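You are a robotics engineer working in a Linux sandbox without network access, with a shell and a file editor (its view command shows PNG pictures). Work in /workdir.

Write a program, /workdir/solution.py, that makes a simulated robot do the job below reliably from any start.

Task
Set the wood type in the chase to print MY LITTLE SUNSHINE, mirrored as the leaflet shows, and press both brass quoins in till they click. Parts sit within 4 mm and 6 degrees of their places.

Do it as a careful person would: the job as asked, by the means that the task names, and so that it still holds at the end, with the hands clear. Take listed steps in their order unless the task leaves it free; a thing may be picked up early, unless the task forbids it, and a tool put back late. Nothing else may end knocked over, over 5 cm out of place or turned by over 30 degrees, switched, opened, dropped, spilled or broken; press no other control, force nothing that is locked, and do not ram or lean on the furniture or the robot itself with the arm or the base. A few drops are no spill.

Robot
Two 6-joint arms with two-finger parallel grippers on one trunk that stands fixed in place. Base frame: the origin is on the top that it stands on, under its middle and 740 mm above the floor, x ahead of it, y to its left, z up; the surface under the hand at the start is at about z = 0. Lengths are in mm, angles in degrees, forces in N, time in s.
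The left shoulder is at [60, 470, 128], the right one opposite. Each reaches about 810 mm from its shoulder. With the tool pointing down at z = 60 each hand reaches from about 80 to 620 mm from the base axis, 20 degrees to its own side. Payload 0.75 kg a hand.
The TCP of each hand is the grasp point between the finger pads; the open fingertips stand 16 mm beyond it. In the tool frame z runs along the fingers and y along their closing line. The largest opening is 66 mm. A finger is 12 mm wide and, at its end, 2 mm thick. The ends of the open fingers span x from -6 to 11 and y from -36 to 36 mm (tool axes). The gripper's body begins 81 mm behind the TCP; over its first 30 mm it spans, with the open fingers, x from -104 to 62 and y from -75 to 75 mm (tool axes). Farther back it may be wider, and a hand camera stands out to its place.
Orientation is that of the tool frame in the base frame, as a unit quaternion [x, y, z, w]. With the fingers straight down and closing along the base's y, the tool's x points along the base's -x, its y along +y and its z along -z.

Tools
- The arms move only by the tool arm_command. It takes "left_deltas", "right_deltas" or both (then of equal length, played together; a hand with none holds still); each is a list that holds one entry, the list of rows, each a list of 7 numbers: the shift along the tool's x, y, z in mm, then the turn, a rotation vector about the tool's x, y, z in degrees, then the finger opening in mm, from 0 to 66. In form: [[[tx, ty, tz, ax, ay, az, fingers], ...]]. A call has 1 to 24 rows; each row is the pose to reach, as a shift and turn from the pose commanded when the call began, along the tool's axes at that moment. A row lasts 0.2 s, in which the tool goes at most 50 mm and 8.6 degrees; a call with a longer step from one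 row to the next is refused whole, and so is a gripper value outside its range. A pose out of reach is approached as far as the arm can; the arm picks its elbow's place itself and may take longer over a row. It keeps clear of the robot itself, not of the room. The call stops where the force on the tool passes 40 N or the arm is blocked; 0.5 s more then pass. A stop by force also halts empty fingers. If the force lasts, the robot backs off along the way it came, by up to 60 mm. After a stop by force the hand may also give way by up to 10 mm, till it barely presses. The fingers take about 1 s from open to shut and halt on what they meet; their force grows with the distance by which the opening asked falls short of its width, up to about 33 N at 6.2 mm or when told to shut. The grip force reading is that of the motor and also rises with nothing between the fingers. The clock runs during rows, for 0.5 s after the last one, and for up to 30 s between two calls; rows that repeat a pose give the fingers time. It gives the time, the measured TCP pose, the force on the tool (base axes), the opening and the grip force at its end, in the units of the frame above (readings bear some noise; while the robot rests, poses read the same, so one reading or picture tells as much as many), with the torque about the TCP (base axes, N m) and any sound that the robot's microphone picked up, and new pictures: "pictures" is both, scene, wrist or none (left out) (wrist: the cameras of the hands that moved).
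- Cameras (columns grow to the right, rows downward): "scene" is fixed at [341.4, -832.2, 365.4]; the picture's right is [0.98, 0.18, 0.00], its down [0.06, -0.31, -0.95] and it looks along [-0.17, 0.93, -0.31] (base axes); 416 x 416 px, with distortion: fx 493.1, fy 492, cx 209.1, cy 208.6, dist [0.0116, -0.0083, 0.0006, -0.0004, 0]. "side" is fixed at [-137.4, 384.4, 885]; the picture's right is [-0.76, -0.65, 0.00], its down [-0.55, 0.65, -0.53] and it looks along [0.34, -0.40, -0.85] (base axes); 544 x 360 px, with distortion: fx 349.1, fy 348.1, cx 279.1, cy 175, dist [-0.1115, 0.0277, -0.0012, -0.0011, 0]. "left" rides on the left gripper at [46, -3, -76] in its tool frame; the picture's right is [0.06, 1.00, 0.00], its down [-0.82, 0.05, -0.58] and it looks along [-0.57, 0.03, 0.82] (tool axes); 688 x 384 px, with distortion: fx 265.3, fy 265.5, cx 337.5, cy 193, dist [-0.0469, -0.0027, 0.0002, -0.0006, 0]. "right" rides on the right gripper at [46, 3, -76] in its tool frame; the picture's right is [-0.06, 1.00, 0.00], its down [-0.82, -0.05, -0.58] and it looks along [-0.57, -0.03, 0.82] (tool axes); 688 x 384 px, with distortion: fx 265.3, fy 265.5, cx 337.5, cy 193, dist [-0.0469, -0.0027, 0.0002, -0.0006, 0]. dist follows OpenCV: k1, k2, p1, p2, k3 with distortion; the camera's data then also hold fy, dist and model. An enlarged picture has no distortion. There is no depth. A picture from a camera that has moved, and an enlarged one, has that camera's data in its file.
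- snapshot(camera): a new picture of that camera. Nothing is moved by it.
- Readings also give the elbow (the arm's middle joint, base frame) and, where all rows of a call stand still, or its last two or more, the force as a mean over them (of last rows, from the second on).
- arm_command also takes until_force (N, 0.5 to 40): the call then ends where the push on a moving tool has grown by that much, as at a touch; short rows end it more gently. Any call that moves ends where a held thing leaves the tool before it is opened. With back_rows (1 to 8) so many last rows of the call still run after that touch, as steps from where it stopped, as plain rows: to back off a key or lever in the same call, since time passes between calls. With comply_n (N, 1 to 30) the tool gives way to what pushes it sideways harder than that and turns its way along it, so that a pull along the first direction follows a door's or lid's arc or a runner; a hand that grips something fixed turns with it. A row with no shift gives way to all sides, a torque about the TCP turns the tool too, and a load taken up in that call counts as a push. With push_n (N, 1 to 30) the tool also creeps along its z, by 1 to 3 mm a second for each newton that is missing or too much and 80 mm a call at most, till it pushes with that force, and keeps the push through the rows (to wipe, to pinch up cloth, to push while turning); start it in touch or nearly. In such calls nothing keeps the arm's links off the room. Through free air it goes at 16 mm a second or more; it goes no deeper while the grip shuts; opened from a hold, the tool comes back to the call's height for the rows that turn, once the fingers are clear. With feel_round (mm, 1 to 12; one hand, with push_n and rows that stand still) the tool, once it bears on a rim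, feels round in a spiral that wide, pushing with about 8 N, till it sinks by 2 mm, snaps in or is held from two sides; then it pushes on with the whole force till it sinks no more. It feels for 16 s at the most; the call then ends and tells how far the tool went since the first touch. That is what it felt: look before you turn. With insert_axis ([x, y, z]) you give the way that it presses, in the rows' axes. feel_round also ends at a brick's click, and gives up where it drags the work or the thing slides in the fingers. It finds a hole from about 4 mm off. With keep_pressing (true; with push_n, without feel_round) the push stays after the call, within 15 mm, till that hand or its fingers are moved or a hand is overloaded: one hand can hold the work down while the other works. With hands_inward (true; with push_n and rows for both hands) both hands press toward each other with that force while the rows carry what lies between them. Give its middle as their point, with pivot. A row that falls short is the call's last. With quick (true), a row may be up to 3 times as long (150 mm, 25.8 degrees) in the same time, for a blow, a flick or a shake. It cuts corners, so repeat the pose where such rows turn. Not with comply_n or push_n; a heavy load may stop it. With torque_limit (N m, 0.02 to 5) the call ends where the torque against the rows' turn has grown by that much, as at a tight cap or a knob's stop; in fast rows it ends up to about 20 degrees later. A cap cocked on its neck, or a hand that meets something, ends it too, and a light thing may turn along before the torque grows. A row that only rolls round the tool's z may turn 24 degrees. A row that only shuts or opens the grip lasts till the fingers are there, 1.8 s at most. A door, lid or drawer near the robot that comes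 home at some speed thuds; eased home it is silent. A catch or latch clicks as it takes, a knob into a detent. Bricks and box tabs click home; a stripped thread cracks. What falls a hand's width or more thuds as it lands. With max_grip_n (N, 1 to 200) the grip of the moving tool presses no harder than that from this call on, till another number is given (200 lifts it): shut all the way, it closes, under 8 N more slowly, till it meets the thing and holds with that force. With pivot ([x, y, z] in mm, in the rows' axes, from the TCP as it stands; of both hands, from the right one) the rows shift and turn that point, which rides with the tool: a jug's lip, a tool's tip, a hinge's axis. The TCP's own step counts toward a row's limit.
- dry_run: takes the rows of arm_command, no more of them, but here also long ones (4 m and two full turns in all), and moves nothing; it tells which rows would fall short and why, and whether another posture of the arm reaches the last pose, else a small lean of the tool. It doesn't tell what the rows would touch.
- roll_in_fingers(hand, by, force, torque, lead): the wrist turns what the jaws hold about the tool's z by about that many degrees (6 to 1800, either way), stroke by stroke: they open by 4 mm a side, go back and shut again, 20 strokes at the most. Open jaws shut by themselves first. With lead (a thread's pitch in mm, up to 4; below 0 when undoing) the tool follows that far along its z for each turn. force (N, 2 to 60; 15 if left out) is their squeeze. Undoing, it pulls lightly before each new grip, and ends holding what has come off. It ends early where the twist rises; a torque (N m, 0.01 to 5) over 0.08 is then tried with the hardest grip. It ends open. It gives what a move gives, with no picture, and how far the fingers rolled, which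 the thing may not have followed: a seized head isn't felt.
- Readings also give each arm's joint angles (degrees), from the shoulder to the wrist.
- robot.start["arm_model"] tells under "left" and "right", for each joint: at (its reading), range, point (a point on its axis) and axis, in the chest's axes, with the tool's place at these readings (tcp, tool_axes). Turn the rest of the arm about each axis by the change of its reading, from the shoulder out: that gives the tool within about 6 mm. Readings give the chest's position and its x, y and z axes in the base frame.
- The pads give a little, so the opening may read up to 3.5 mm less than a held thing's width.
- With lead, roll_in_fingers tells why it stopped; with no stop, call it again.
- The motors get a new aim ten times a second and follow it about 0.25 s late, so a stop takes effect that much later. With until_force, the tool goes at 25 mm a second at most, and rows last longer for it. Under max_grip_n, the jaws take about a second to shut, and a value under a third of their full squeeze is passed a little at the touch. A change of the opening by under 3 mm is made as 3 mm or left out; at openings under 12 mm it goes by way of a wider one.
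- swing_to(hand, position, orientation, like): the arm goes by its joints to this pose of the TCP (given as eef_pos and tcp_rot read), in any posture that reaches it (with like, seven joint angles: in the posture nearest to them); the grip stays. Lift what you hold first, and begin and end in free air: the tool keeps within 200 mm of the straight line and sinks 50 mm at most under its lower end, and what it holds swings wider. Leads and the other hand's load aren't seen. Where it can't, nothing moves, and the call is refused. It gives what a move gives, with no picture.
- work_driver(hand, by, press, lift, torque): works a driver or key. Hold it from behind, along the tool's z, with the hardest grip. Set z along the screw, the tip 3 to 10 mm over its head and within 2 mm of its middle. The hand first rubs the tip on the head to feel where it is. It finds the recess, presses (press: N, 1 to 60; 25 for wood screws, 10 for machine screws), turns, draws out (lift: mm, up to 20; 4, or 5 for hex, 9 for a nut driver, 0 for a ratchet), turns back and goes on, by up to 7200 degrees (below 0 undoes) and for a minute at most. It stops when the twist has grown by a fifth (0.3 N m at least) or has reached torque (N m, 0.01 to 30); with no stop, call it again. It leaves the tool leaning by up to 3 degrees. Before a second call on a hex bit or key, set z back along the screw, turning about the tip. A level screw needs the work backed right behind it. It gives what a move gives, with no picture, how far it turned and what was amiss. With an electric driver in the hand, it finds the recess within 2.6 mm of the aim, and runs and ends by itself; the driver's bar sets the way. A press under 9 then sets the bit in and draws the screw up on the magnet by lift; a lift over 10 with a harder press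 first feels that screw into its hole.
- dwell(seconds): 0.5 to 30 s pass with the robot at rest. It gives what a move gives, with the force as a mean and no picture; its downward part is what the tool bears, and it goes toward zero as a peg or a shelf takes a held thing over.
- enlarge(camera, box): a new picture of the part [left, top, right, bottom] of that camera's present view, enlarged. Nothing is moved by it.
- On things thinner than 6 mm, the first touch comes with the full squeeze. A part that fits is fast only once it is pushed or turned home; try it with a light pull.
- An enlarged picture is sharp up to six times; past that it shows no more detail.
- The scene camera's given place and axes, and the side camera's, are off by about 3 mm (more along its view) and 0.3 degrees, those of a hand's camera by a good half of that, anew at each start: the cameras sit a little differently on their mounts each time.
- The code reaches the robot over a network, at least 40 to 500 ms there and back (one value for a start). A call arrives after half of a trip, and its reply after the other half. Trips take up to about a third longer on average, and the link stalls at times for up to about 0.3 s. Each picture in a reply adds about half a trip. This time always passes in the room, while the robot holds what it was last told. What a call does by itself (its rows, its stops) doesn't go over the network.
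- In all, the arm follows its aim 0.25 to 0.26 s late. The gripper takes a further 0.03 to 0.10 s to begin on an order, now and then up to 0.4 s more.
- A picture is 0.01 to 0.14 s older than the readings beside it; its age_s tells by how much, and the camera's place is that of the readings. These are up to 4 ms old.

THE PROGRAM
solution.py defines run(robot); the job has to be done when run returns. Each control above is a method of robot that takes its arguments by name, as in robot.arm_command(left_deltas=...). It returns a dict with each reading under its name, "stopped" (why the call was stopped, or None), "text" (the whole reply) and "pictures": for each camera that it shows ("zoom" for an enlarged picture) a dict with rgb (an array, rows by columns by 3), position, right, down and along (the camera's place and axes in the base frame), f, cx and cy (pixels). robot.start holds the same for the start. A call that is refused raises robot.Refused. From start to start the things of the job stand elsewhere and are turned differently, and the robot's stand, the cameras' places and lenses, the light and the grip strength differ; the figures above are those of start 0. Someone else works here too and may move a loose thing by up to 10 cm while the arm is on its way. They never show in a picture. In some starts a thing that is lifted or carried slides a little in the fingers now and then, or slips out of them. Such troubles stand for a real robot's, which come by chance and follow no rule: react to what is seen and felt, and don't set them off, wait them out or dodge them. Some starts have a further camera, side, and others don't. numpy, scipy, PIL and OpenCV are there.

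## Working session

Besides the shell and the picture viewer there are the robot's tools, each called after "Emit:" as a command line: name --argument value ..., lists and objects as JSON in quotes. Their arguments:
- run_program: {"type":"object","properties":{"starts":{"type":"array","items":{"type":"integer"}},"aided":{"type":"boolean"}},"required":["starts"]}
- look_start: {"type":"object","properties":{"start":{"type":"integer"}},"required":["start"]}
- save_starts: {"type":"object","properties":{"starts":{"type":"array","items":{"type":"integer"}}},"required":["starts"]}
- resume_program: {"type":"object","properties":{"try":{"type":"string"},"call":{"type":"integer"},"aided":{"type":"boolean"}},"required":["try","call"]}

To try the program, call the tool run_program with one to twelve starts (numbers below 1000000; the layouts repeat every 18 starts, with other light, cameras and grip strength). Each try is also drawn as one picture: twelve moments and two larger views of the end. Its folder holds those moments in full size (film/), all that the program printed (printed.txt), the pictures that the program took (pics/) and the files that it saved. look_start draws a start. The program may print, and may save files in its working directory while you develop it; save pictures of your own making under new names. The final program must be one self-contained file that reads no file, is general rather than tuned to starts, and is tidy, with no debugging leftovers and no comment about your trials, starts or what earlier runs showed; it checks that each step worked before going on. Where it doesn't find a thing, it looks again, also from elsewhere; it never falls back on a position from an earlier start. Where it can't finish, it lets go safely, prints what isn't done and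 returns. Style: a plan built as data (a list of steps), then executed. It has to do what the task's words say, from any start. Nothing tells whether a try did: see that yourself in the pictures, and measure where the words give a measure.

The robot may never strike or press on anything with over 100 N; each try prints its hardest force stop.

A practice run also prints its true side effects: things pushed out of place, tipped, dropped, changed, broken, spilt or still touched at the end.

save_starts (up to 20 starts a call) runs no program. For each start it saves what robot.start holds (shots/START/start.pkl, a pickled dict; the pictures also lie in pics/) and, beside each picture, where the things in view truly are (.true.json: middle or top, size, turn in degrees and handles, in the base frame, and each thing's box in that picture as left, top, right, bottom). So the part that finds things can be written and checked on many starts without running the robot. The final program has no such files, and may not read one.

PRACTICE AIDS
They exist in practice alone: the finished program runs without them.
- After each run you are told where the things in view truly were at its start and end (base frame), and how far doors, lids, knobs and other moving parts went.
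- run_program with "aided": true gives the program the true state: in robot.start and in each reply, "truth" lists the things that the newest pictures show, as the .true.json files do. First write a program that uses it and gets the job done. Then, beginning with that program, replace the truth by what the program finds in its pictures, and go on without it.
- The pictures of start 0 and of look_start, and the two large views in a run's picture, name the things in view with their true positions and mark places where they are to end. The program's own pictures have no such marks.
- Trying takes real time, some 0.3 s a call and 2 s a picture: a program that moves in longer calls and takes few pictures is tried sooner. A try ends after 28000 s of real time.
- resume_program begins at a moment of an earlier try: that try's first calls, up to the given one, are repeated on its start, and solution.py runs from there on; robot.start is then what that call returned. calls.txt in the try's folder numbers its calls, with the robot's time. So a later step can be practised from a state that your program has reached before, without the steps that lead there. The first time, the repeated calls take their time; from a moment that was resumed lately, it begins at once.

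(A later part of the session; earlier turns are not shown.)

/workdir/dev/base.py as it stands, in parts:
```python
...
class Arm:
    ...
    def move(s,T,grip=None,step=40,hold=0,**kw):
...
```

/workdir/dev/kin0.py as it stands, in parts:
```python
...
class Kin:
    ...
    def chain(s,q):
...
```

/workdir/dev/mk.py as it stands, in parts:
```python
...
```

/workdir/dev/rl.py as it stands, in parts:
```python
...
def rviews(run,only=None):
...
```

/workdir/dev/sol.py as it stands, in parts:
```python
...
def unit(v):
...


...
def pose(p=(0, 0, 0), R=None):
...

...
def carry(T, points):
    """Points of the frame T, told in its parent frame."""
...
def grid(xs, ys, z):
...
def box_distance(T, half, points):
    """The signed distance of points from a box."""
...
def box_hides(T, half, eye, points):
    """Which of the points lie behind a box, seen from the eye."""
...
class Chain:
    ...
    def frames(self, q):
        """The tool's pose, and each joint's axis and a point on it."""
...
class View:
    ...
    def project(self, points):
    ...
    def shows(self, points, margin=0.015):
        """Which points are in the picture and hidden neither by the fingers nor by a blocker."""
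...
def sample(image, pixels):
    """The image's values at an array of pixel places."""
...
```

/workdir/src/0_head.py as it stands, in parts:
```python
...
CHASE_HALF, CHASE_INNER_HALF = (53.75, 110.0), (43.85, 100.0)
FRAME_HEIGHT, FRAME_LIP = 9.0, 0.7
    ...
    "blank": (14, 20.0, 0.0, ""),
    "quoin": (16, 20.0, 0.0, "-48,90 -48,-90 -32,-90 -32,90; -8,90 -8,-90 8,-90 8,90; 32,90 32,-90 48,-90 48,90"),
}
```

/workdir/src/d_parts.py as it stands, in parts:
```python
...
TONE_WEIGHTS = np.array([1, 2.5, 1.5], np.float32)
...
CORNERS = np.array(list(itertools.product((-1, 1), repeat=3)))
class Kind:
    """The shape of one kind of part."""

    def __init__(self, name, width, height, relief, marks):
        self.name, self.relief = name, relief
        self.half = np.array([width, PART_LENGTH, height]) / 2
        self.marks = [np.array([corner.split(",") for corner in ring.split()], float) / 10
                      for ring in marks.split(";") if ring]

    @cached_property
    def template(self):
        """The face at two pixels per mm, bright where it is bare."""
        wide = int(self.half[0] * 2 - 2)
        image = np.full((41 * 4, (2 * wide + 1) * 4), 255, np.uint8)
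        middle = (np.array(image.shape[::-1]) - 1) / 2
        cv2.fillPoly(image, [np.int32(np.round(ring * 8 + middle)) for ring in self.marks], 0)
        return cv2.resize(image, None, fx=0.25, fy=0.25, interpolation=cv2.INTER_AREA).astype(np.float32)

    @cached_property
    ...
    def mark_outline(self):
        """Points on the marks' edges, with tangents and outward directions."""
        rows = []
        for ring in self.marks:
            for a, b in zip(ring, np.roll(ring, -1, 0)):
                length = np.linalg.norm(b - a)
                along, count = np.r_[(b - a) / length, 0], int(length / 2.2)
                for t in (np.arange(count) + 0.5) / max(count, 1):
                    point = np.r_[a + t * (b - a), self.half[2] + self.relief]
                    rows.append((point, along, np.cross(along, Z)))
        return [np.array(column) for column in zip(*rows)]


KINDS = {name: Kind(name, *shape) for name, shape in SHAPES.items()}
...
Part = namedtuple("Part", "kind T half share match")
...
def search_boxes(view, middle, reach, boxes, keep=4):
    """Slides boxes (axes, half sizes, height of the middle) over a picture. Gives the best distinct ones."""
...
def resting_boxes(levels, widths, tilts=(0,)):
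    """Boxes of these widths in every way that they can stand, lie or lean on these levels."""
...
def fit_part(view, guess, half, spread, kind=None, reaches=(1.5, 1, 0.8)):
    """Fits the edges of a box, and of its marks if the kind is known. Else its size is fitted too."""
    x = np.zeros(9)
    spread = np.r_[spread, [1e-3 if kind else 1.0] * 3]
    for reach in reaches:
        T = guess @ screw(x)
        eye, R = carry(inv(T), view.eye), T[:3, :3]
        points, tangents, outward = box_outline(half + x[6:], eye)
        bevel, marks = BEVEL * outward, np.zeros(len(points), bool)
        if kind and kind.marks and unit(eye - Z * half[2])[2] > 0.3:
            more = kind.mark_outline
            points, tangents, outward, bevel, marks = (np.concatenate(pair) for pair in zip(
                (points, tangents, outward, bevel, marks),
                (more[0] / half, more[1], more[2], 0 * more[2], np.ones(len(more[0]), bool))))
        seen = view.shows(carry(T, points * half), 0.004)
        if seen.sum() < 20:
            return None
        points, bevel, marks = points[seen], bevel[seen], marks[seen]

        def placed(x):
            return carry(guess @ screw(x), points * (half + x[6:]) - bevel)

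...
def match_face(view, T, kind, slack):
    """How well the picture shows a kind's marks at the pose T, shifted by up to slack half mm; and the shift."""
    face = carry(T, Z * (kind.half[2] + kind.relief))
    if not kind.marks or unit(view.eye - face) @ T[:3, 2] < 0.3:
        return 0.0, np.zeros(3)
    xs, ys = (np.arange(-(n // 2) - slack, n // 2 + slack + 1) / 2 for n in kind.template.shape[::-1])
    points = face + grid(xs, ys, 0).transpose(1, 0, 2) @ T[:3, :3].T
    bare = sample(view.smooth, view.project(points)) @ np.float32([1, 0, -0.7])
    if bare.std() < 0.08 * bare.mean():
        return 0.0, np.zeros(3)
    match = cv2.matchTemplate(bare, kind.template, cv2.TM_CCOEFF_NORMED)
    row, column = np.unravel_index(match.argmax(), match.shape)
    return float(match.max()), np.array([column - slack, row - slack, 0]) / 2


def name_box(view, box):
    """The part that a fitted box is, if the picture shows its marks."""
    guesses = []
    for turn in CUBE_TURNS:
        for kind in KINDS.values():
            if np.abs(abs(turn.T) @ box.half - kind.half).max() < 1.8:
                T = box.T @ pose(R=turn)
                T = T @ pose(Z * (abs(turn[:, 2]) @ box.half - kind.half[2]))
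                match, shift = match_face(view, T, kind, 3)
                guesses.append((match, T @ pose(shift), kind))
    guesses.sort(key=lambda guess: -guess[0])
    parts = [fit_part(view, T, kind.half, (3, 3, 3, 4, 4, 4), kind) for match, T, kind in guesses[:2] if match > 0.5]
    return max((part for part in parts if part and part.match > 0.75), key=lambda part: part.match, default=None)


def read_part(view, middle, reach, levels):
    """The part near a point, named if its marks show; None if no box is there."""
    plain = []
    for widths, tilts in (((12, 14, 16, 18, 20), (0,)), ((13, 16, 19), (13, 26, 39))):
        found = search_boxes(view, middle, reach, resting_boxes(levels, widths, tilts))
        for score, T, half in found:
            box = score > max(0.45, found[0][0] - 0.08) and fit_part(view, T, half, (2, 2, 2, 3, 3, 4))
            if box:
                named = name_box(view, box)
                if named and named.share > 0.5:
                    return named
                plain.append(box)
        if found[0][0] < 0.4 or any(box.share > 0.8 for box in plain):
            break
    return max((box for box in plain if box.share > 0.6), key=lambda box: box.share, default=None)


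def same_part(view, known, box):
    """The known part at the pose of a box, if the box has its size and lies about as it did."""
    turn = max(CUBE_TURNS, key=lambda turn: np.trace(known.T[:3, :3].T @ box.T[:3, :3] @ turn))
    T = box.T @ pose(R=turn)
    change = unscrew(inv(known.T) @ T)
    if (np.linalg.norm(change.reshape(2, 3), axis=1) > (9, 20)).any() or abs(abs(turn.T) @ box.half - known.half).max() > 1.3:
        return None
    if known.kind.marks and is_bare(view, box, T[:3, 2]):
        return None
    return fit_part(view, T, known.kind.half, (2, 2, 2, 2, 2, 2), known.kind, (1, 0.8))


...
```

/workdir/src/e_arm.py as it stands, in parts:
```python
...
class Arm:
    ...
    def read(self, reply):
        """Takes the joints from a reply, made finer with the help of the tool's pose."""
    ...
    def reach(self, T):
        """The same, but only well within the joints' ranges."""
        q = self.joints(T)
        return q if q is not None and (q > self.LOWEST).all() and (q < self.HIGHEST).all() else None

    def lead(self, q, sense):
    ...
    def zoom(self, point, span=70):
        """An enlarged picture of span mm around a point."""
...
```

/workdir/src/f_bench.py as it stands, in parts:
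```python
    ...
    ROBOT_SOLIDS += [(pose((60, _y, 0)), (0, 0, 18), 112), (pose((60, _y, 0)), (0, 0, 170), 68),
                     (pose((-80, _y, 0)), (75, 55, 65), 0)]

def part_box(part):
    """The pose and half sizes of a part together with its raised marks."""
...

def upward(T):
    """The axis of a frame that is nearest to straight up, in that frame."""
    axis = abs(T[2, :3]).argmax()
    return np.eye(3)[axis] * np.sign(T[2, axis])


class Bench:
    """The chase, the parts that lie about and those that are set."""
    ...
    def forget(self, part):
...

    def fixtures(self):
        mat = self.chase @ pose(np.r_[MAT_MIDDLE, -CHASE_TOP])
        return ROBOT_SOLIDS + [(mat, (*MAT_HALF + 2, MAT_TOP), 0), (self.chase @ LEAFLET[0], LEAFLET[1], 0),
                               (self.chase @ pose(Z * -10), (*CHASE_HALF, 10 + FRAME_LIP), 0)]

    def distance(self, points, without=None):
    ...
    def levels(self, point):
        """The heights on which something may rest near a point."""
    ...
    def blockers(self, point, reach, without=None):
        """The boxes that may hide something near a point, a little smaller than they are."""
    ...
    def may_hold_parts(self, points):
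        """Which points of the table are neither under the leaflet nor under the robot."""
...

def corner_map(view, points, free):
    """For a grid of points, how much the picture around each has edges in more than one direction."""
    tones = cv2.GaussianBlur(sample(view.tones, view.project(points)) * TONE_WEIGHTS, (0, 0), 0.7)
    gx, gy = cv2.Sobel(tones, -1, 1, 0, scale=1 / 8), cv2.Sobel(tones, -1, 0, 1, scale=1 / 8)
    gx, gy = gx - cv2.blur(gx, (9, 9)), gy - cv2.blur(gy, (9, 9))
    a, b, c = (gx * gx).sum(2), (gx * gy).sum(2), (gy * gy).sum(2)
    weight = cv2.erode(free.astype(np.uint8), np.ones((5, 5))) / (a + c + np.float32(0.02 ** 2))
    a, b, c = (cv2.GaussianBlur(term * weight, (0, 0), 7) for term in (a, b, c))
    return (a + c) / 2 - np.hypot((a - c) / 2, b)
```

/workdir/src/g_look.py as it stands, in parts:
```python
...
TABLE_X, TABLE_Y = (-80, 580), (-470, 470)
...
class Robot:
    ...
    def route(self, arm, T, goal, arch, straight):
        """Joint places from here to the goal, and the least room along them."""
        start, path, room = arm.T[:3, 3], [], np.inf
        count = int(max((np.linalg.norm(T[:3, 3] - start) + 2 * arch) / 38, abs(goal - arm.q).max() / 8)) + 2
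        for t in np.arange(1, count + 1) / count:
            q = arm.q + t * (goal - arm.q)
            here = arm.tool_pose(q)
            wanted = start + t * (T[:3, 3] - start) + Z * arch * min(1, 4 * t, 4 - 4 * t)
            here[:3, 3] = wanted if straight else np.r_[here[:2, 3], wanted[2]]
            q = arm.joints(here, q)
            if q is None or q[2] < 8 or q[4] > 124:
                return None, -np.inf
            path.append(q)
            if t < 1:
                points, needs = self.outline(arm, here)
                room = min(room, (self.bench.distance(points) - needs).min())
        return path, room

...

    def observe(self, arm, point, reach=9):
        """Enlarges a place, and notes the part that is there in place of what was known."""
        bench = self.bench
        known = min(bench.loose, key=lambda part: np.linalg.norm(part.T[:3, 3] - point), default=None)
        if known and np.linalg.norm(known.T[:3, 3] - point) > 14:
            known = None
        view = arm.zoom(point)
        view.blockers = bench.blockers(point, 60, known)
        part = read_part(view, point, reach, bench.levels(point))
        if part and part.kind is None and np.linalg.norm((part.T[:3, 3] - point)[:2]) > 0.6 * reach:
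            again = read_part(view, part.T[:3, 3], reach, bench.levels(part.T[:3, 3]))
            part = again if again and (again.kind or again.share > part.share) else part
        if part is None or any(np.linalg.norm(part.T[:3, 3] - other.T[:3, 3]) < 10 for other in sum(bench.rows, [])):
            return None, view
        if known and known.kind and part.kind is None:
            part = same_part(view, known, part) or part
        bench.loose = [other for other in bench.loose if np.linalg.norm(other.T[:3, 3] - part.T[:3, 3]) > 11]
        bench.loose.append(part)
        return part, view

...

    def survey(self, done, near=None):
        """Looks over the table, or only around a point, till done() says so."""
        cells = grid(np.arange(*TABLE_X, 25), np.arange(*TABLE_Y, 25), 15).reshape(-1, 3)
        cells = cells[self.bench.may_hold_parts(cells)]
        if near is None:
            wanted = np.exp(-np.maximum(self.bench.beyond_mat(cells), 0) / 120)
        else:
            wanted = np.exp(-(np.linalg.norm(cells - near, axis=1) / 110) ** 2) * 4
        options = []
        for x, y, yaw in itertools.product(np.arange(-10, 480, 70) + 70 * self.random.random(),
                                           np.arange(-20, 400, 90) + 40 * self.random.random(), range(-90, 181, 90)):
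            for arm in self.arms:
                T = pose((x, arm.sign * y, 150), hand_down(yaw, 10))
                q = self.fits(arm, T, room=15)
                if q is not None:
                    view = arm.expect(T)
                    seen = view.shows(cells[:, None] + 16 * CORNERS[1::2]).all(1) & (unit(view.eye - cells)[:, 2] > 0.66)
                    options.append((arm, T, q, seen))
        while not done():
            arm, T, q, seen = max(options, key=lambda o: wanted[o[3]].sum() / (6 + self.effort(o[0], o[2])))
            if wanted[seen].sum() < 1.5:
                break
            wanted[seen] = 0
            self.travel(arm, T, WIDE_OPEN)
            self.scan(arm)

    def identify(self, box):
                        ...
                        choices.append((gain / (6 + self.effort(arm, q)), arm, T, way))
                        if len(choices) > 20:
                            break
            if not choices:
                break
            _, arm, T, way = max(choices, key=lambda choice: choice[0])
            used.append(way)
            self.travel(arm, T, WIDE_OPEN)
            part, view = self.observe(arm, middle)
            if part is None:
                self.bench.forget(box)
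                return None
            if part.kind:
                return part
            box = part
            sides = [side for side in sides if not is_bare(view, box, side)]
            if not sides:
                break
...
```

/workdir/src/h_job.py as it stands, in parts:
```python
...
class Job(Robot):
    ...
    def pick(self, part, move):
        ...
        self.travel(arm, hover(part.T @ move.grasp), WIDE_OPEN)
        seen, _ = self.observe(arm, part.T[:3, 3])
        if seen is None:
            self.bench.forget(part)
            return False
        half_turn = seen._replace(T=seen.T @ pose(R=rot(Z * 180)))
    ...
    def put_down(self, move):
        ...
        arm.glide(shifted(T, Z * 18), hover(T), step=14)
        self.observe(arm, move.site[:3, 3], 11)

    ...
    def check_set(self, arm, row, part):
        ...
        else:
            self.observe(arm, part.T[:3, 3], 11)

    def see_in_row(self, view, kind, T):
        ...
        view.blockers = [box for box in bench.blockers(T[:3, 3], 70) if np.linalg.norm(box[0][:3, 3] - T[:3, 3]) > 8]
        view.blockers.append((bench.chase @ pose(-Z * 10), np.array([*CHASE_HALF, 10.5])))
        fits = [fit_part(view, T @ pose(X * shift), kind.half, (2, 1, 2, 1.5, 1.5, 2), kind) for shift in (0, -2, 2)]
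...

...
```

View /workdir/dev/a.png

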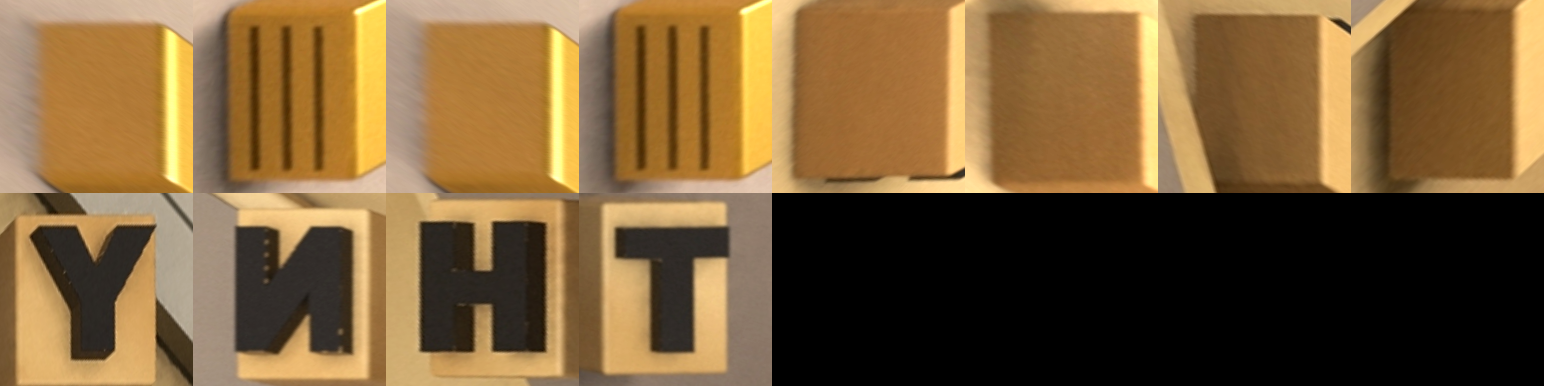

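```bash
cd /workdir; cat > dev/ed.py <<'E'
def rep(f,a,b,n=1):
    p='/workdir/src/'+f;s=open(p).read()
    assert s.count(a)>=1,('missing',f,a[:60])
    assert n!=1 or s.count(a)==1,('multi',f,a[:60])
    open(p,'w').write(s.replace(a,b))
def span(f,a,b,new):
    p='/workdir/src/'+f;s=open(p).read();assert s.count(a)==1,('count',s.count(a),a);i=s.index(a);j=s.index(b,i+1) if b else len(s)
    open(p,'w').write(s[:i]+new+s[j:])
E
cd dev; python - <<'E'
from ed import *
rep('0_head.py','"-48,90 -48,-90 -32,-90 -32,90; -8,90 -8,-90 8,-90 8,90; 32,90 32,-90 48,-90 48,90"','"-46,90 -46,-90 -34,-90 -34,90; -6,90 -6,-90 6,-90 6,90; 34,90 34,-90 46,-90 46,90"')
span('d_parts.py','''    @cached_property
    def template(self):''','''    @cached_property
    def mark_outline''','''    def template(self, eye=Z):
        """The face at two pixels per mm, bright where it looks bare from the eye (in the part's frame)."""
        wide = int(self.half[0] * 2 - 2)
        image = np.full((41 * 4, (2 * wide + 1) * 4), 255, np.uint8)
        middle = (np.array(image.shape[::-1]) - 1) / 2
        for height in np.linspace(0, self.relief, 4):
            shift = -height * eye[:2] / eye[2]
            cv2.fillPoly(image, [np.int32(np.round((ring + shift) * 8 + middle)) for ring in self.marks], 0)
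        image = cv2.resize(image, None, fx=0.25, fy=0.25, interpolation=cv2.INTER_AREA).astype(np.float32)
        return cv2.GaussianBlur(image, (0, 0), 0.7)

    @cached_property
    def symmetric(self):
        """Whether half a turn leaves it looking the same."""
        return abs(self.template() - self.template()[::-1, ::-1]).mean() < 10

''')
rep('d_parts.py','self.half[2] + self.relief]\n                    rows','self.half[2]]\n                    rows')
rep('d_parts.py','"""Points on the marks\' edges, with tangents and outward directions."""','"""Points on the foot of the marks\' edges, with tangents and outward directions."""')
rep('d_parts.py','''            more = kind.mark_outline
''','''            more = kind.mark_outline
            on_top = (more[2] @ eye < 0)[:, None] * Z * kind.relief
''')
rep('d_parts.py','(more[0] / half, more[1]','((more[0] + on_top) / half, more[1]')
span('d_parts.py','    face = carry(T, Z * (kind.half[2] + kind.relief))','    points = face + grid','''    face = carry(T, Z * kind.half[2])
    eye = unit(view.eye - face) @ T[:3, :3]
    if not kind.marks or eye[2] < 0.3:
        return 0.0, np.zeros(3)
    template = kind.template(eye)
    xs, ys = (np.arange(-(n // 2) - slack, n // 2 + slack + 1) / 2 for n in template.shape[::-1])
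''')
rep('d_parts.py','cv2.matchTemplate(bare, kind.template,','cv2.matchTemplate(bare, template,')
rep('d_parts.py','if part and part.match > 0.75)','if part and part.match > 0.8)')
span('d_parts.py','def read_part(','def same_part','''def read_part(view, middle, reach, levels):
    """The part near a point, named if its marks show; None if no box is there."""
    best, least = None, 0.7
    for widths, tilts in (((12, 14, 16, 18, 20), (0,)), ((13, 16, 19), (13, 26, 39))):
        found = search_boxes(view, middle, reach, resting_boxes(levels, widths, tilts))
        for score, T, half in found:
            box = score > max(0.45, found[0][0] - 0.08) and fit_part(view, T, half, (2, 2, 2, 3, 3, 4))
            if box:
                named = name_box(view, box)
                if named and named.share > 0.55 and named.share + 2 * named.match > 2.4:
                    return named
                if box.share > least:
                    best, least = box, box.share
        if found[0][0] < 0.42 or least > 0.85:
            break
        least += 0.1
    return best


''')
rep('e_arm.py','''        return q if q is not None and (q > self.LOWEST).all() and (q < self.HIGHEST).all() else None
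''','''        within = q is not None and (q > self.LOWEST).all() and (q < self.HIGHEST).all()
        return q if within and self.elbow_room(q) > 5 else None

    def elbow_room(self, q):
        """How much farther the elbow may swing out; a wall may stand right beside the arm's foot."""
        return 540 - abs(self.chain.frames(q)[2][2, 1])
''')
rep('e_arm.py','''"""The same, but only well within the joints' ranges."""''','''"""The same, but only well within the joints' ranges and with room for the elbow."""''')
rep('g_look.py','q[2] < 8 or q[4] > 124:','q[2] < 8 or q[4] > 124 or arm.elbow_room(q) < min(0, arm.elbow_room(arm.q)):')
rep('f_bench.py','''                               (self.chase @ pose(Z * -10), (*CHASE_HALF, 10 + FRAME_LIP), 0)]
''','''                               (*self.chase_box(), 0), (self.chase @ pose(X * 500), (100, 900, 900), 0)]

    def chase_box(self):
        return self.chase @ pose(Z * -10), np.array([*CHASE_HALF, 10 + FRAME_LIP])
''')
rep('f_bench.py','''    def fixtures(self):
''','''    def fixtures(self):
        """The robot, the mat, the leaflet, the chase and the wall behind them."""
''')
rep('f_bench.py','''(pose((-80, _y, 0)), (75, 55, 65), 0)]''','''(pose((-80, _y, 0)), (75, 55, 65), 0), (pose((0, 1.45 * _y, 0)), (900, 100, 900), 0)]''')
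rep('h_job.py','view.blockers.append((bench.chase @ pose(-Z * 10), np.array([*CHASE_HALF, 10.5])))','view.blockers.append(bench.chase_box())')
span('g_look.py','    def observe(self','    def survey(','''    def observe(self, arm, point, known=None, reach=10):
        """Enlarges a place and notes the part that is there. It replaces the known one, if one is given."""
        bench, view = self.bench, arm.zoom(point)
        view.blockers = bench.blockers(point, 60, known)
        view.blockers = [box for box in view.blockers if np.linalg.norm(box[0][:3, 3] - point) > 14]
        part = read_part(view, point, reach, bench.levels(point))
        if part and part.kind is None and np.linalg.norm((part.T[:3, 3] - point)[:2]) > 0.6 * reach:
            again = read_part(view, part.T[:3, 3], reach, bench.levels(part.T[:3, 3]))
            part = again if again and (again.kind or again.share > part.share) else part
        if part and known and known.kind and part.kind is None:
            part = same_part(view, known, part) or part
        bench.forget(known)
        if part is None or any(overlap(part, other) for other in sum(bench.rows, [])):
            return None, view
        if part.kind is None and any(other.kind and overlap(part, other) for other in bench.loose):
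            return None, view
        bench.loose = [other for other in bench.loose if not overlap(part, other)] + [part]
        return part, view

    def scan(self, arm, around=None, radius=0, skip_chase=True, skip_named=True):
        """Examines all that may be a part in the hand camera's view, or in a circle of it."""
        bench, view = self.bench, arm.snapshot()
        points = grid(np.arange(*TABLE_X, 1.5), np.arange(*TABLE_Y, 1.5), 15)
        free = bench.may_hold_parts(points) & (unit(view.eye - points)[..., 2] > 0.55)
        if around is not None:
            free &= np.linalg.norm(points - around, axis=-1) < radius + 20
        free[free] = view.shows(points[free], 0.025)
        if not free.any():
            return
        rows, columns = (slice(max(at.min() - 10, 0), at.max() + 10) for at in free.nonzero())
        points, free = points[rows, columns], free[rows, columns]
        terms, tried = corner_terms(view, points), np.zeros(free.shape, bool)
        explained = [part_box(part) for part in sum(bench.rows, []) + bench.loose * skip_named if part.kind]
        explained += [bench.chase_box()] * skip_chase
        if arm.held:
            explained.append(part_box(arm.held._replace(T=view.tool @ arm.held.T)))
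        for _ in range(25):
            for T, half in explained:
                free &= ~box_hides(T, half + 3, view.eye, view.eye + 2 * (points - view.eye))
            explained, corners = [], corner_map(terms, free)
            corners[tried | (corners < cv2.dilate(corners, np.ones((7, 7))))] = 0
            best = np.unravel_index(corners.argmax(), corners.shape)
            if corners[best] < 0.18:
                break
            tried |= np.linalg.norm(points - points[best], axis=-1) < 14
            if view.shows(points[best] + 11 * CORNERS).mean() > 0.7:
                part, _ = self.observe(arm, points[best], reach=12)
                explained = [part_box(part)] if part else []

''')
rep('g_look.py','self.observe(arm, middle)\n            if part is None:\n                self.bench.forget(box)\n                return None\n            if part.kind:\n','self.observe(arm, middle, box)\n            if part is None or part.kind:\n')
rep('h_job.py','''self.observe(arm, part.T[:3, 3])
        if seen is None:
            self.bench.forget(part)
''','''self.observe(arm, part.T[:3, 3], part)
        if seen is None:
''')
rep('h_job.py','self.observe(arm, move.site[:3, 3], 11)','self.observe(arm, move.site[:3, 3], part)')
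rep('h_job.py','self.observe(arm, part.T[:3, 3], 11)','self.observe(arm, part.T[:3, 3])')
span('f_bench.py','def corner_map(',None,'''def corner_terms(view, points):
    """For a grid of points, the direction of the sharp edges that the picture has there."""
    tones = cv2.GaussianBlur(sample(view.tones, view.project(points)) * TONE_WEIGHTS, (0, 0), 0.7)
    gx, gy = cv2.Sobel(tones, -1, 1, 0, scale=1 / 8), cv2.Sobel(tones, -1, 0, 1, scale=1 / 8)
    gx, gy = gx - cv2.blur(gx, (9, 9)), gy - cv2.blur(gy, (9, 9))
    terms = np.dstack([(gx * gx).sum(2), (gx * gy).sum(2), (gy * gy).sum(2)])
    return terms / (terms[..., :1] + terms[..., 2:] + np.float32(0.025 ** 2))


def corner_map(terms, free):
    """How much the free surroundings of each point have edges in more than one direction."""
    counted = cv2.erode(free.astype(np.uint8), np.ones((3, 3)))
    a, b, c = cv2.split(cv2.GaussianBlur(terms * counted[..., None], (0, 0), 7))
    return (a + c) / 2 - np.hypot((a - c) / 2, b)
''')
rep('f_bench.py','def upward(T):','''def overlap(part, other):
    """Whether two parts lie in each other, so that they can't both be there."""
    return box_distance(other.T, other.half, carry(part.T, CORNERS * part.half * 0.5)).min() < 0


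def upward(T):''')
E
python mk.py; sed -i 's/\\s\*(\\d\*)\\s\*->/()/' rl.py; python p5.py | sed 's/ [0-9.]*s |/|/g' | tr '|' '\n' | grep -v '>None\|m0.9[3-9]' | tr '\n' '|'; cat > q3.py <<'E'
from rl import *
V=rviews(9);ims=[]
class A:
    held=None
    def snapshot(s): return s.v
class J(Robot):
    def __init__(s): pass
    def observe(s,arm,p,known=None,reach=10):
        d=np.linalg.norm(TR[:,:2]-p[:2],axis=1);i=d.argmin();out.append('%.0f'%d[i] if d[i]<25 else 'X%s'%p[:2].round())
        if d[i]>14: return None,None
        part=Part(KINDS['N'],pose(TR[i]),KINDS['N'].half,1,1);s.bench.loose.append(part);return part,None
TR=np.array([[380,-354,10],[458,69,19],[282,-251,17],[175,160,19],[233,358,12],[370,-230,19],[439,132,19],[240,278,19],[431,-92,19],[390,-23,19],[287,356,8],[116,-58,12],[407,-185,19],[388,308,19],[341,-45,19],[298,-333,19],[207,-260,19],[193,309,19],[377,162,19],[374,273,19],[317,215,19],[330,108,15],[366,-172,15]],float)
for fresh in (1,0):
  j=J();j.bench=Bench(V[54].bench.chase)
  for n,v in V.items():
    if n>52 and not v.zoom:
        if fresh: j.bench.loose=[]
        a=A();a.v=v;out=[];t=time.time();j.scan(a);print(n,' '.join(out),'%.1fs'%(time.time()-t))
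print(len(j.bench.loose))
E
python q3.py
```

```text
 r>R s0.83 m0.88 z-0.9 t1| u90>U s0.88 m0.81 z-0.1 t1| m90>N s0.79 m0.81 z3.0 t2| e>E s0.98 m0.88 z1.5 t0| s>S s0.95 m0.89 z1.3 t0 0.2s| q90>none 0.1 | m30>none 0.1 | m30>none 0.1 | m30>none 0.1 | m30>none 0.1 | y>Y s1.00 m0.92 z0.6 t0|54 10 7 24 15 14 3 14 X[214. 324.] 22 X[242. 308.] 13 2 0.2s
81 4 21 10 6 5 2 12 7 X[457. 318.] X[446. 294.] X[174. 208.] 0.2s
108 5 5 10 10 6 11 7 X[ 460. -323.] 0.2s
131 12 X[457. -90.] 13 11 16 8 16 X[ 172. -318.] 11 X[ 214. -318.] 0.2s
155 11 16 17 6 1 11 15 2 X[ 356. -324.] 0.2s
182 2 9 9 X[ 466. -328.] 7 13 0.1s
196 11 16 X[ 163. -336.] X[112. -84.] 0.1s
54 10 7 24 15 14 3 14 X[214. 324.] 22 X[242. 308.] 13 2 0.2s
81 4 21 10 6 5 12 X[457. 318.] X[446. 294.] X[174. 208.] 0.2s
108 5 5 10 10 6 11 7 X[ 460. -323.] 0.3s
131 X[457. -90.] 11 16 8 X[ 172. -318.] X[ 216. -320.] 0.4s
155 17 1 11 0.4s
182 X[ 466. -328.] 0.2s
196 X[ 163. -336.] 0.3s
21
```

```bash
cd /workdir; ls; ls src dev; wc -l src/*; cat src/0_head.py src/a_geometry.py src/b_view.py
```

```text
dev
pics
runs
shots
solution.py
src
start0
dev:
G.pkl
a.png
b.png
base.py
c.png
cal.pkl
cal2.pkl
cal3.pkl
calib.py
cam0.py
e1.py
e2.py
e3.py
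e4.py
ed.py
errs.pkl
k1.py
kin0.py
lg.py
m1.py
m2.py
m_scene0.png
m_scene1.png
m_scene2.png
m_side0.png
m_side1.png
m_side2.png
mk.py
mont.py
o1.py
p1.pkl
p1.py
p2.pkl
p2.py
p3.py
p4.py
p5.py
p6.py
plot.py
q1.py
q2.py
q3.py
rl.py
sol.py
t1.py
t10.py
t2.py
t3.py
t4.py
t4b.py
t5.py
t6.py
t7.py
t8.py
t9.py
tr.py
vis0.py
wrap.py

src:
0_head.py
a_geometry.py
b_view.py
c_chase.py
d_parts.py
e_arm.py
f_bench.py
g_look.py
h_job.py
   48 src/0_head.py
  150 src/a_geometry.py
  144 src/b_view.py
  134 src/c_chase.py
  273 src/d_parts.py
  203 src/e_arm.py
  134 src/f_bench.py
  262 src/g_look.py
  344 src/h_job.py
 1692 total
"""Sets MY LITTLE SUNSHINE in wood type and locks both rows with the brass quoins."""

import contextlib
import copy
import itertools
from collections import Counter, namedtuple
from functools import cached_property

import cv2
import numpy as np
from numpy.lib.stride_tricks import sliding_window_view
from scipy.spatial.transform import Rotation

# The chase's frame: origin in the middle of the furniture's top, x away from the robot,
# y along the rows toward their quoins.
CHASE_TOP = 17.0
CHASE_HALF, CHASE_INNER_HALF = (53.75, 110.0), (43.85, 100.0)
FRAME_HEIGHT, FRAME_LIP = 9.0, 0.7
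CHANNELS = [(24.0, 57.2), (-24.0, 64.2)]        # the middle and the far end of each
CHANNEL_HALF, CHANNEL_DEPTH = 11.45, 8.2

# Each kind of part: its width, the height of its body, how far the dark marks on its face stand
# out, and their outlines in 0.1 mm, mirrored as they are on the block.
PART_LENGTH, BEVEL = 22.0, 0.28
SHAPES = {
    "M": (19, 21.5, 1.5, "-79,79 -79,-79 -38,-79 -38,10 -14,-45 14,-45 38,10 38,-79 79,-79 79,79 32,79 0,10 -32,79"),
    "Y": (18, 21.5, 1.5, "-74,79 -22,-15 -22,-79 22,-79 22,-15 74,79 26,79 0,34 -26,79"),
    "L": (14, 21.5, 1.5, "56,79 11,79 11,-37 -56,-37 -56,-79 56,-79"),
    "I": (12, 21.5, 1.5, "-22,79 -22,-79 22,-79 22,79"),
    "T": (16, 21.5, 1.5, "-66,79 -66,38 -22,38 -22,-79 22,-79 22,38 66,38 66,79"),
    "E": (15, 21.5, 1.5, "-59,79 -59,41 15,41 15,19 -46,19 -46,-19 15,-19 15,-41 -59,-41 -59,-79 59,-79 59,79"),
    "S": (15, 21.5, 1.5, "-20,79 -41,69 -55,54 -59,27 -21,25 -15,39 0,43 15,38 13,28 -36,13 -53,-1 -60,-18 "
                         "-57,-46 -45,-66 -20,-79 20,-79 41,-69 55,-54 59,-27 21,-25 15,-39 0,-43 -15,-38 "
                         "-13,-28 36,-13 53,1 60,18 57,46 45,66 20,79"),
    "U": (16, 21.5, 1.5, "-66,79 -66,-28 -57,-55 -41,-70 -17,-79 17,-79 41,-70 57,-55 66,-28 66,79 23,79 "
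                         "23,-25 10,-40 -10,-40 -23,-25 -23,79"),
    "N": (17, 21.5, 1.5, "-68,79 -68,-79 -29,-79 26,-11 26,-79 68,-79 68,79 29,79 -26,11 -26,79"),
    "H": (17, 21.5, 1.5, "67,79 23,79 23,21 -23,21 -23,79 -67,79 -67,-79 -23,-79 -23,-21 23,-21 23,-79 67,-79"),
    "heart": (21, 21.5, 1.5, "-54,77 -74,65 -88,38 -80,8 -58,-19 -27,-46 0,-79 27,-46 58,-19 80,8 88,38 74,65 "
                             "54,77 28,77 13,68 0,54 -13,68 -28,77"),
    "O": (17, 21.5, 1.5, "-17,79 -45,66 -61,48 -71,18 -71,-18 -61,-48 -45,-66 -17,-79 17,-79 45,-66 61,-48 71,-18 "
                         "71,18 61,48 45,66 17,79; -9,39 9,39 25,22 25,-22 9,-39 -9,-39 -25,-22 -25,22"),
    "R": (16, 21.5, 1.5, "-28,79 -49,70 -63,46 -63,21 -57,5 -40,-15 -65,-79 -20,-79 2,-25 21,-25 21,-79 64,-79 "
                         "64,79; -19,31 -8,41 19,41 19,15 -11,15"),
    "A": (18, 21.5, 1.5, "-25,79 -74,-79 -30,-79 -23,-58 23,-58 30,-79 74,-79 25,79; 0,22 12,-20 -12,-20"),
    "blank": (14, 20.0, 0.0, ""),
    "quoin": (16, 20.0, 0.0, "-46,90 -46,-90 -34,-90 -34,90; -6,90 -6,-90 6,-90 6,90; 34,90 34,-90 46,-90 46,90"),
}


# ======================================================================================
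# Geometry: lengths in mm, angles in degrees, poses as 4 x 4 matrices
# ======================================================================================

X, Y, Z = np.eye(3)


def unit(v):
    return v / (np.linalg.norm(v, axis=-1, keepdims=True) + 1e-12)


def rot(vector):
    """The rotation matrix of a rotation vector."""
    return cv2.Rodrigues(np.radians(np.asarray(vector, float)))[0]


def rotvec(R):
    return Rotation.from_matrix(R).as_rotvec(degrees=True)


def pose(p=(0, 0, 0), R=None):
    T = np.eye(4)
    T[:3, 3] = p
    if R is not None:
        T[:3, :3] = R
    return T


def screw(x):
    """The pose of six numbers: a shift and a rotation vector."""
    return pose(x[:3], rot(x[3:6]))


def unscrew(T):
    return np.r_[T[:3, 3], rotvec(T[:3, :3])]


def inv(T):
    return pose(-T[:3, :3].T @ T[:3, 3], T[:3, :3].T)


def carry(T, points):
    """Points of the frame T, told in its parent frame."""
    return np.asarray(points, float) @ T[:3, :3].T + T[:3, 3]


def shifted(T, offset):
    return pose(offset) @ T


def angle(a, b):
    return np.degrees(np.arccos(np.clip(unit(a) @ unit(b), -1, 1)))


def turn_onto(a, b):
    """The smallest rotation that takes the direction a to b."""
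    return rot(unit(np.cross(a, b)) * angle(a, b))


def hand_down(yaw, pitch=0):
    """Tool axes with the fingers down. The camera looks toward yaw, and steeper by pitch."""
    return rot(Z * yaw) @ rot(Y * (180 + pitch))


def grid(xs, ys, z):
    return np.stack(np.meshgrid(xs, ys, [float(z)], indexing="ij"), -1)[:, :, 0]


def slope(function, x, step=0.01):
    """The value of a function and its Jacobian."""
    value = function(x)
    return value, np.stack([(function(x + step * e) - value) / step for e in np.eye(len(x))], 1)


def box_distance(T, half, points):
    """The signed distance of points from a box."""
    d = np.abs(carry(inv(T), points)) - half
    return np.linalg.norm(np.maximum(d, 0), axis=-1) + np.minimum(d.max(-1), 0)


def box_hides(T, half, eye, points):
    """Which of the points lie behind a box, seen from the eye."""
    start = carry(inv(T), eye)
    way = carry(inv(T), points) - start + 1e-9
    a, b = (-half - start) / way, (half - start) / way
    enter, leave = np.minimum(a, b).max(-1), np.maximum(a, b).min(-1)
    return (enter < leave) & (enter < 1) & (leave > 0)


class Chain:
    """The kinematics of one arm, in the terms of its joint readings."""

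    JOINTS = [0, 1, 3, 4, 5, 6]

    def __init__(self, start, side):
        model = start["arm_model"][side]
        chest = pose(start["chest position"], np.array(start["chest axes"]).T)
        self.at = np.array(model["at"])[self.JOINTS]
        self.range = np.array(model["range"])[self.JOINTS]
        self.axes = unit(np.array(model["axis"])[self.JOINTS] @ chest[:3, :3].T)
        self.points = carry(chest, np.array(model["point"])[self.JOINTS])
        tool = Rotation.from_matrix(chest[:3, :3] @ np.array(model["tool_axes"]).T).as_matrix()
        self.tool = pose(carry(chest, model["tcp"]), tool)
        self.shoulder = self.points[1]
        self.wrist = carry(inv(self.tool), self.points[4])
        self.span = np.linalg.norm(np.diff(self.points[[1, 2, 4]], axis=0), axis=1).sum()

    def frames(self, q):
        """The tool's pose, and each joint's axis and a point on it."""
        R, p, axes, points = np.eye(3), np.zeros(3), [], []
        for axis, point, turn in zip(self.axes, self.points, q - self.at):
            axes.append(R @ axis)
            points.append(R @ point + p)
            R = R @ rot(axis * turn)
            p = points[-1] - R @ point
        return pose(p, R) @ self.tool, np.array(axes), np.array(points)

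    def forward(self, q):
        return self.frames(q)[0]

    def jacobian(self, q):
        T, axes, points = self.frames(q)
        return T, np.vstack([np.radians(np.cross(axes, T[:3, 3] - points).T), axes.T])

    def refine(self, T, q):
        """The joints near q that give the pose T, or None."""
        for _ in range(25):
            now, J = self.jacobian(q)
            error = np.r_[T[:3, 3] - now[:3, 3], rotvec(T[:3, :3] @ now[:3, :3].T)]
            if np.abs(error).max() < 0.002:
                return q
            step = np.linalg.solve(J.T @ J + 1e-4 * np.eye(6), J.T @ error)
            q = q + step * min(1, 25 / np.abs(step).max())
        return None

    def solve(self, T):
        """The joints that give the pose T with the elbow up and the wrist bent down, or None."""
        way = carry(T, self.wrist) - self.shoulder
        if np.linalg.norm(way) > self.span - 2:
            return None
        was = self.points[4] - self.shoulder
        swing = np.degrees(np.arctan2(way[1], way[0]) - np.arctan2(was[1], was[0]))
        q = np.array([self.at[0] + self.axes[0, 2] * swing, 0, 90, 0, 80, 0])
        now, axes, _ = self.frames(q)
        across = (turn_onto(T[:3, 2], now[:3, 2]) @ T[:3, 0]) @ now[:3, :3]
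        q[5] = np.degrees(np.arctan2(across[1], across[0])) * np.sign(axes[5] @ now[:3, 2])
        q = self.refine(T, q)
        return None if q is None else (q + 180) % 360 - 180


# ======================================================================================
# Pictures
# ======================================================================================

# The outline of a finger as the hand camera sees it: tool x, distance behind the pad, tool z.
FINGER_OUTLINE = [(-16, 0, -56), (-2, 0, 16), (8.3, 0, 16), (8.3, 2, 16), (24, 2, -45)]
KNUCKLE_SLOPE = -0.65


class View:
    """A picture with its camera's pose. For a hand camera also its mount and the opening."""

    def __init__(self, picture):
        self.rgb = picture["rgb"]
        axes = np.array([picture["right"], picture["down"], picture["along"]]).T
        self.reported = pose(picture["position"], Rotation.from_matrix(axes).as_matrix())
        self.T = self.reported
        self.f = np.array([picture["f"], picture.get("fy", picture["f"])], float)
        self.centre = np.array([picture["cx"], picture["cy"]], float)
        self.dist = np.array(picture.get("dist", np.zeros(5)), float)
        self.size = np.array(self.rgb.shape[1::-1])
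        self.mount = self.opening = self.joints = None
        self.blockers = []

    @property
    def eye(self):
        return self.T[:3, 3]

    @property
    def tool(self):
        return self.T @ inv(self.mount)

    @cached_property
    def smooth(self):
        return cv2.GaussianBlur(self.rgb.astype(np.float32), (0, 0), 0.8)

    @cached_property
    def tones(self):
        """Brightness, redness and yellowness on a log scale; a shadow changes only the first."""
        r, g, b = cv2.split(np.log(self.smooth + 6))
        return cv2.merge([(r + g + b) / 3, r - g, g - b])

    def project(self, points):
        local = (np.asarray(points, float) - self.eye) @ self.T[:3, :3]
        xy = local[..., :2] / np.maximum(local[..., 2:], 1e-3)
        if self.dist.any():
            k1, k2, p1, p2, k3 = self.dist
            x, y = xy[..., 0], xy[..., 1]
            rr = np.minimum(x * x + y * y, 3.5)
            gain = 1 + rr * (k1 + rr * (k2 + rr * k3))
            xy = np.stack([x * gain + 2 * p1 * x * y + p2 * (rr + 2 * x * x),
                           y * gain + 2 * p2 * x * y + p1 * (rr + 2 * y * y)], -1)
        return xy * self.f + self.centre

    def on_level(self, pixel, z):
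        """The point at the height z that a pixel shows."""
        matrix = np.array([[self.f[0], 0, self.centre[0]], [0, self.f[1], self.centre[1]], [0, 0, 1]])
        xy = cv2.undistortPoints(np.array(pixel, float).reshape(1, 1, 2), matrix, self.dist).ravel()
        ray = self.T[:3, :3] @ np.r_[xy, 1]
        return self.eye + ray * (z - self.eye[2]) / ray[2]

    def scale(self, points):
        """Pixels per mm at the points."""
        return self.f[0] / np.maximum((np.asarray(points) - self.eye) @ self.T[:3, 2], 1)

    def shows(self, points, margin=0.015):
        """Which points are in the picture and hidden neither by the fingers nor by a blocker."""
        pixels = self.project(points)
        seen = (pixels > 3).all(-1) & (pixels < self.size - 4).all(-1)
        seen &= (np.asarray(points) - self.eye) @ self.T[:3, 2] > 20
        if self.mount is not None:
            seen &= ~behind_fingers(self.mount[:3, 3], self.opening, carry(inv(self.tool), points), margin)
        for T, half in self.blockers:
            seen &= ~box_hides(T, half, self.eye, points)
        return seen


def behind_fingers(eye, opening, points, margin):
    """Which points (tool frame) the fingers hide from the hand camera at eye."""
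    ray = points - eye
    depth = np.maximum(ray[..., 2], 1e-3)
    a, b = ray[..., 0] / depth, ray[..., 1] / depth
    hidden = np.zeros(a.shape, bool)
    for side in (-1, 1):
        corners = [np.array([x - eye[0], opening / 2 + y - side * eye[1]]) / (z - eye[2])
                   for x, y, z in FINGER_OUTLINE]
        within = []
        for p, q in zip(corners, corners[1:]):
            along = unit(q - p)
            within.append(along[0] * (side * b - p[1]) - along[1] * (a - p[0]) > -margin)
        hidden |= within[0] & ((within[1] & within[2] & within[3]) | (a < KNUCKLE_SLOPE + margin))
    return hidden


def sample(image, pixels):
    """The image's values at an array of pixel places."""
    flat = pixels.reshape(len(pixels), -1, 2).astype(np.float32)
    values = cv2.remap(image, flat[..., 0], flat[..., 1], cv2.INTER_LINEAR, borderMode=cv2.BORDER_REPLICATE)
    return values.reshape(pixels.shape[:-1] + image.shape[2:])


def find_edges(view, points, tangents, outward, reach, strength):
    """Looks for an edge up to reach mm beside each point of a model's outline.

    strength turns the change of the tones per pixel, going outward, into a score.
    Gives the pixels found, the directions searched and the scores."""
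    pixels = view.project(points)
    along = unit(view.project(points + 0.5 * tangents) - pixels)
    across = np.stack([-along[:, 1], along[:, 0]], -1)
    across *= np.where(((view.project(points + 0.5 * outward) - pixels) * across).sum(1) < 0, -1, 1)[:, None]
    scale = view.scale(points)
    strip = np.linspace(-0.8, 0.8, 5)[:, None] * (scale[:, None] * along)[:, None, None]

    def profiles(image, middles, offsets):
        places = (middles[:, None] + offsets[..., None] * across[:, None])[:, :, None] + strip
        return np.gradient(sample(image, places).mean(2), axis=1)

    steps = np.linspace(-1, 1, 41)
    span = np.maximum(reach * scale, 2.5)[:, None]
    scores = strength(profiles(view.tones, pixels, span * steps) / (span[..., None] / 20))
    best = (scores * (1 - 0.3 * steps ** 2)).argmax(1)
    found = pixels + across * span * steps[best, None]
    score = scores[np.arange(len(best)), best] * (best > 0) * (best < 40)
    if reach < 2:
        near = np.linspace(-3, 3, 25)[None]
        change = (profiles(view.smooth, found, near) ** 2).sum(-1) + 1e-9
        weight = np.maximum(change / change.max(1, keepdims=True) - 0.4, 0)
        found = found + across * ((weight * near).sum(1) / weight.sum(1))[:, None]
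    return found, across, score


def adjust(misfit, x, spread, weights, tolerance):
    """Robust least squares for x, held toward zero by its spread. Gives x and its information."""
    prior = np.diag(1 / np.square(spread))
    for _ in range(3):
        r, J = slope(misfit, x)
        for _ in range(2):
            w = weights / (1 + (r / tolerance / 1.5) ** 2) / tolerance ** 2
            information = J.T @ (J * w[:, None])
            step = -np.linalg.solve(information + prior, J.T @ (w * r) + prior @ x)
            x, r = x + step, r + J @ step
    return x, information
```

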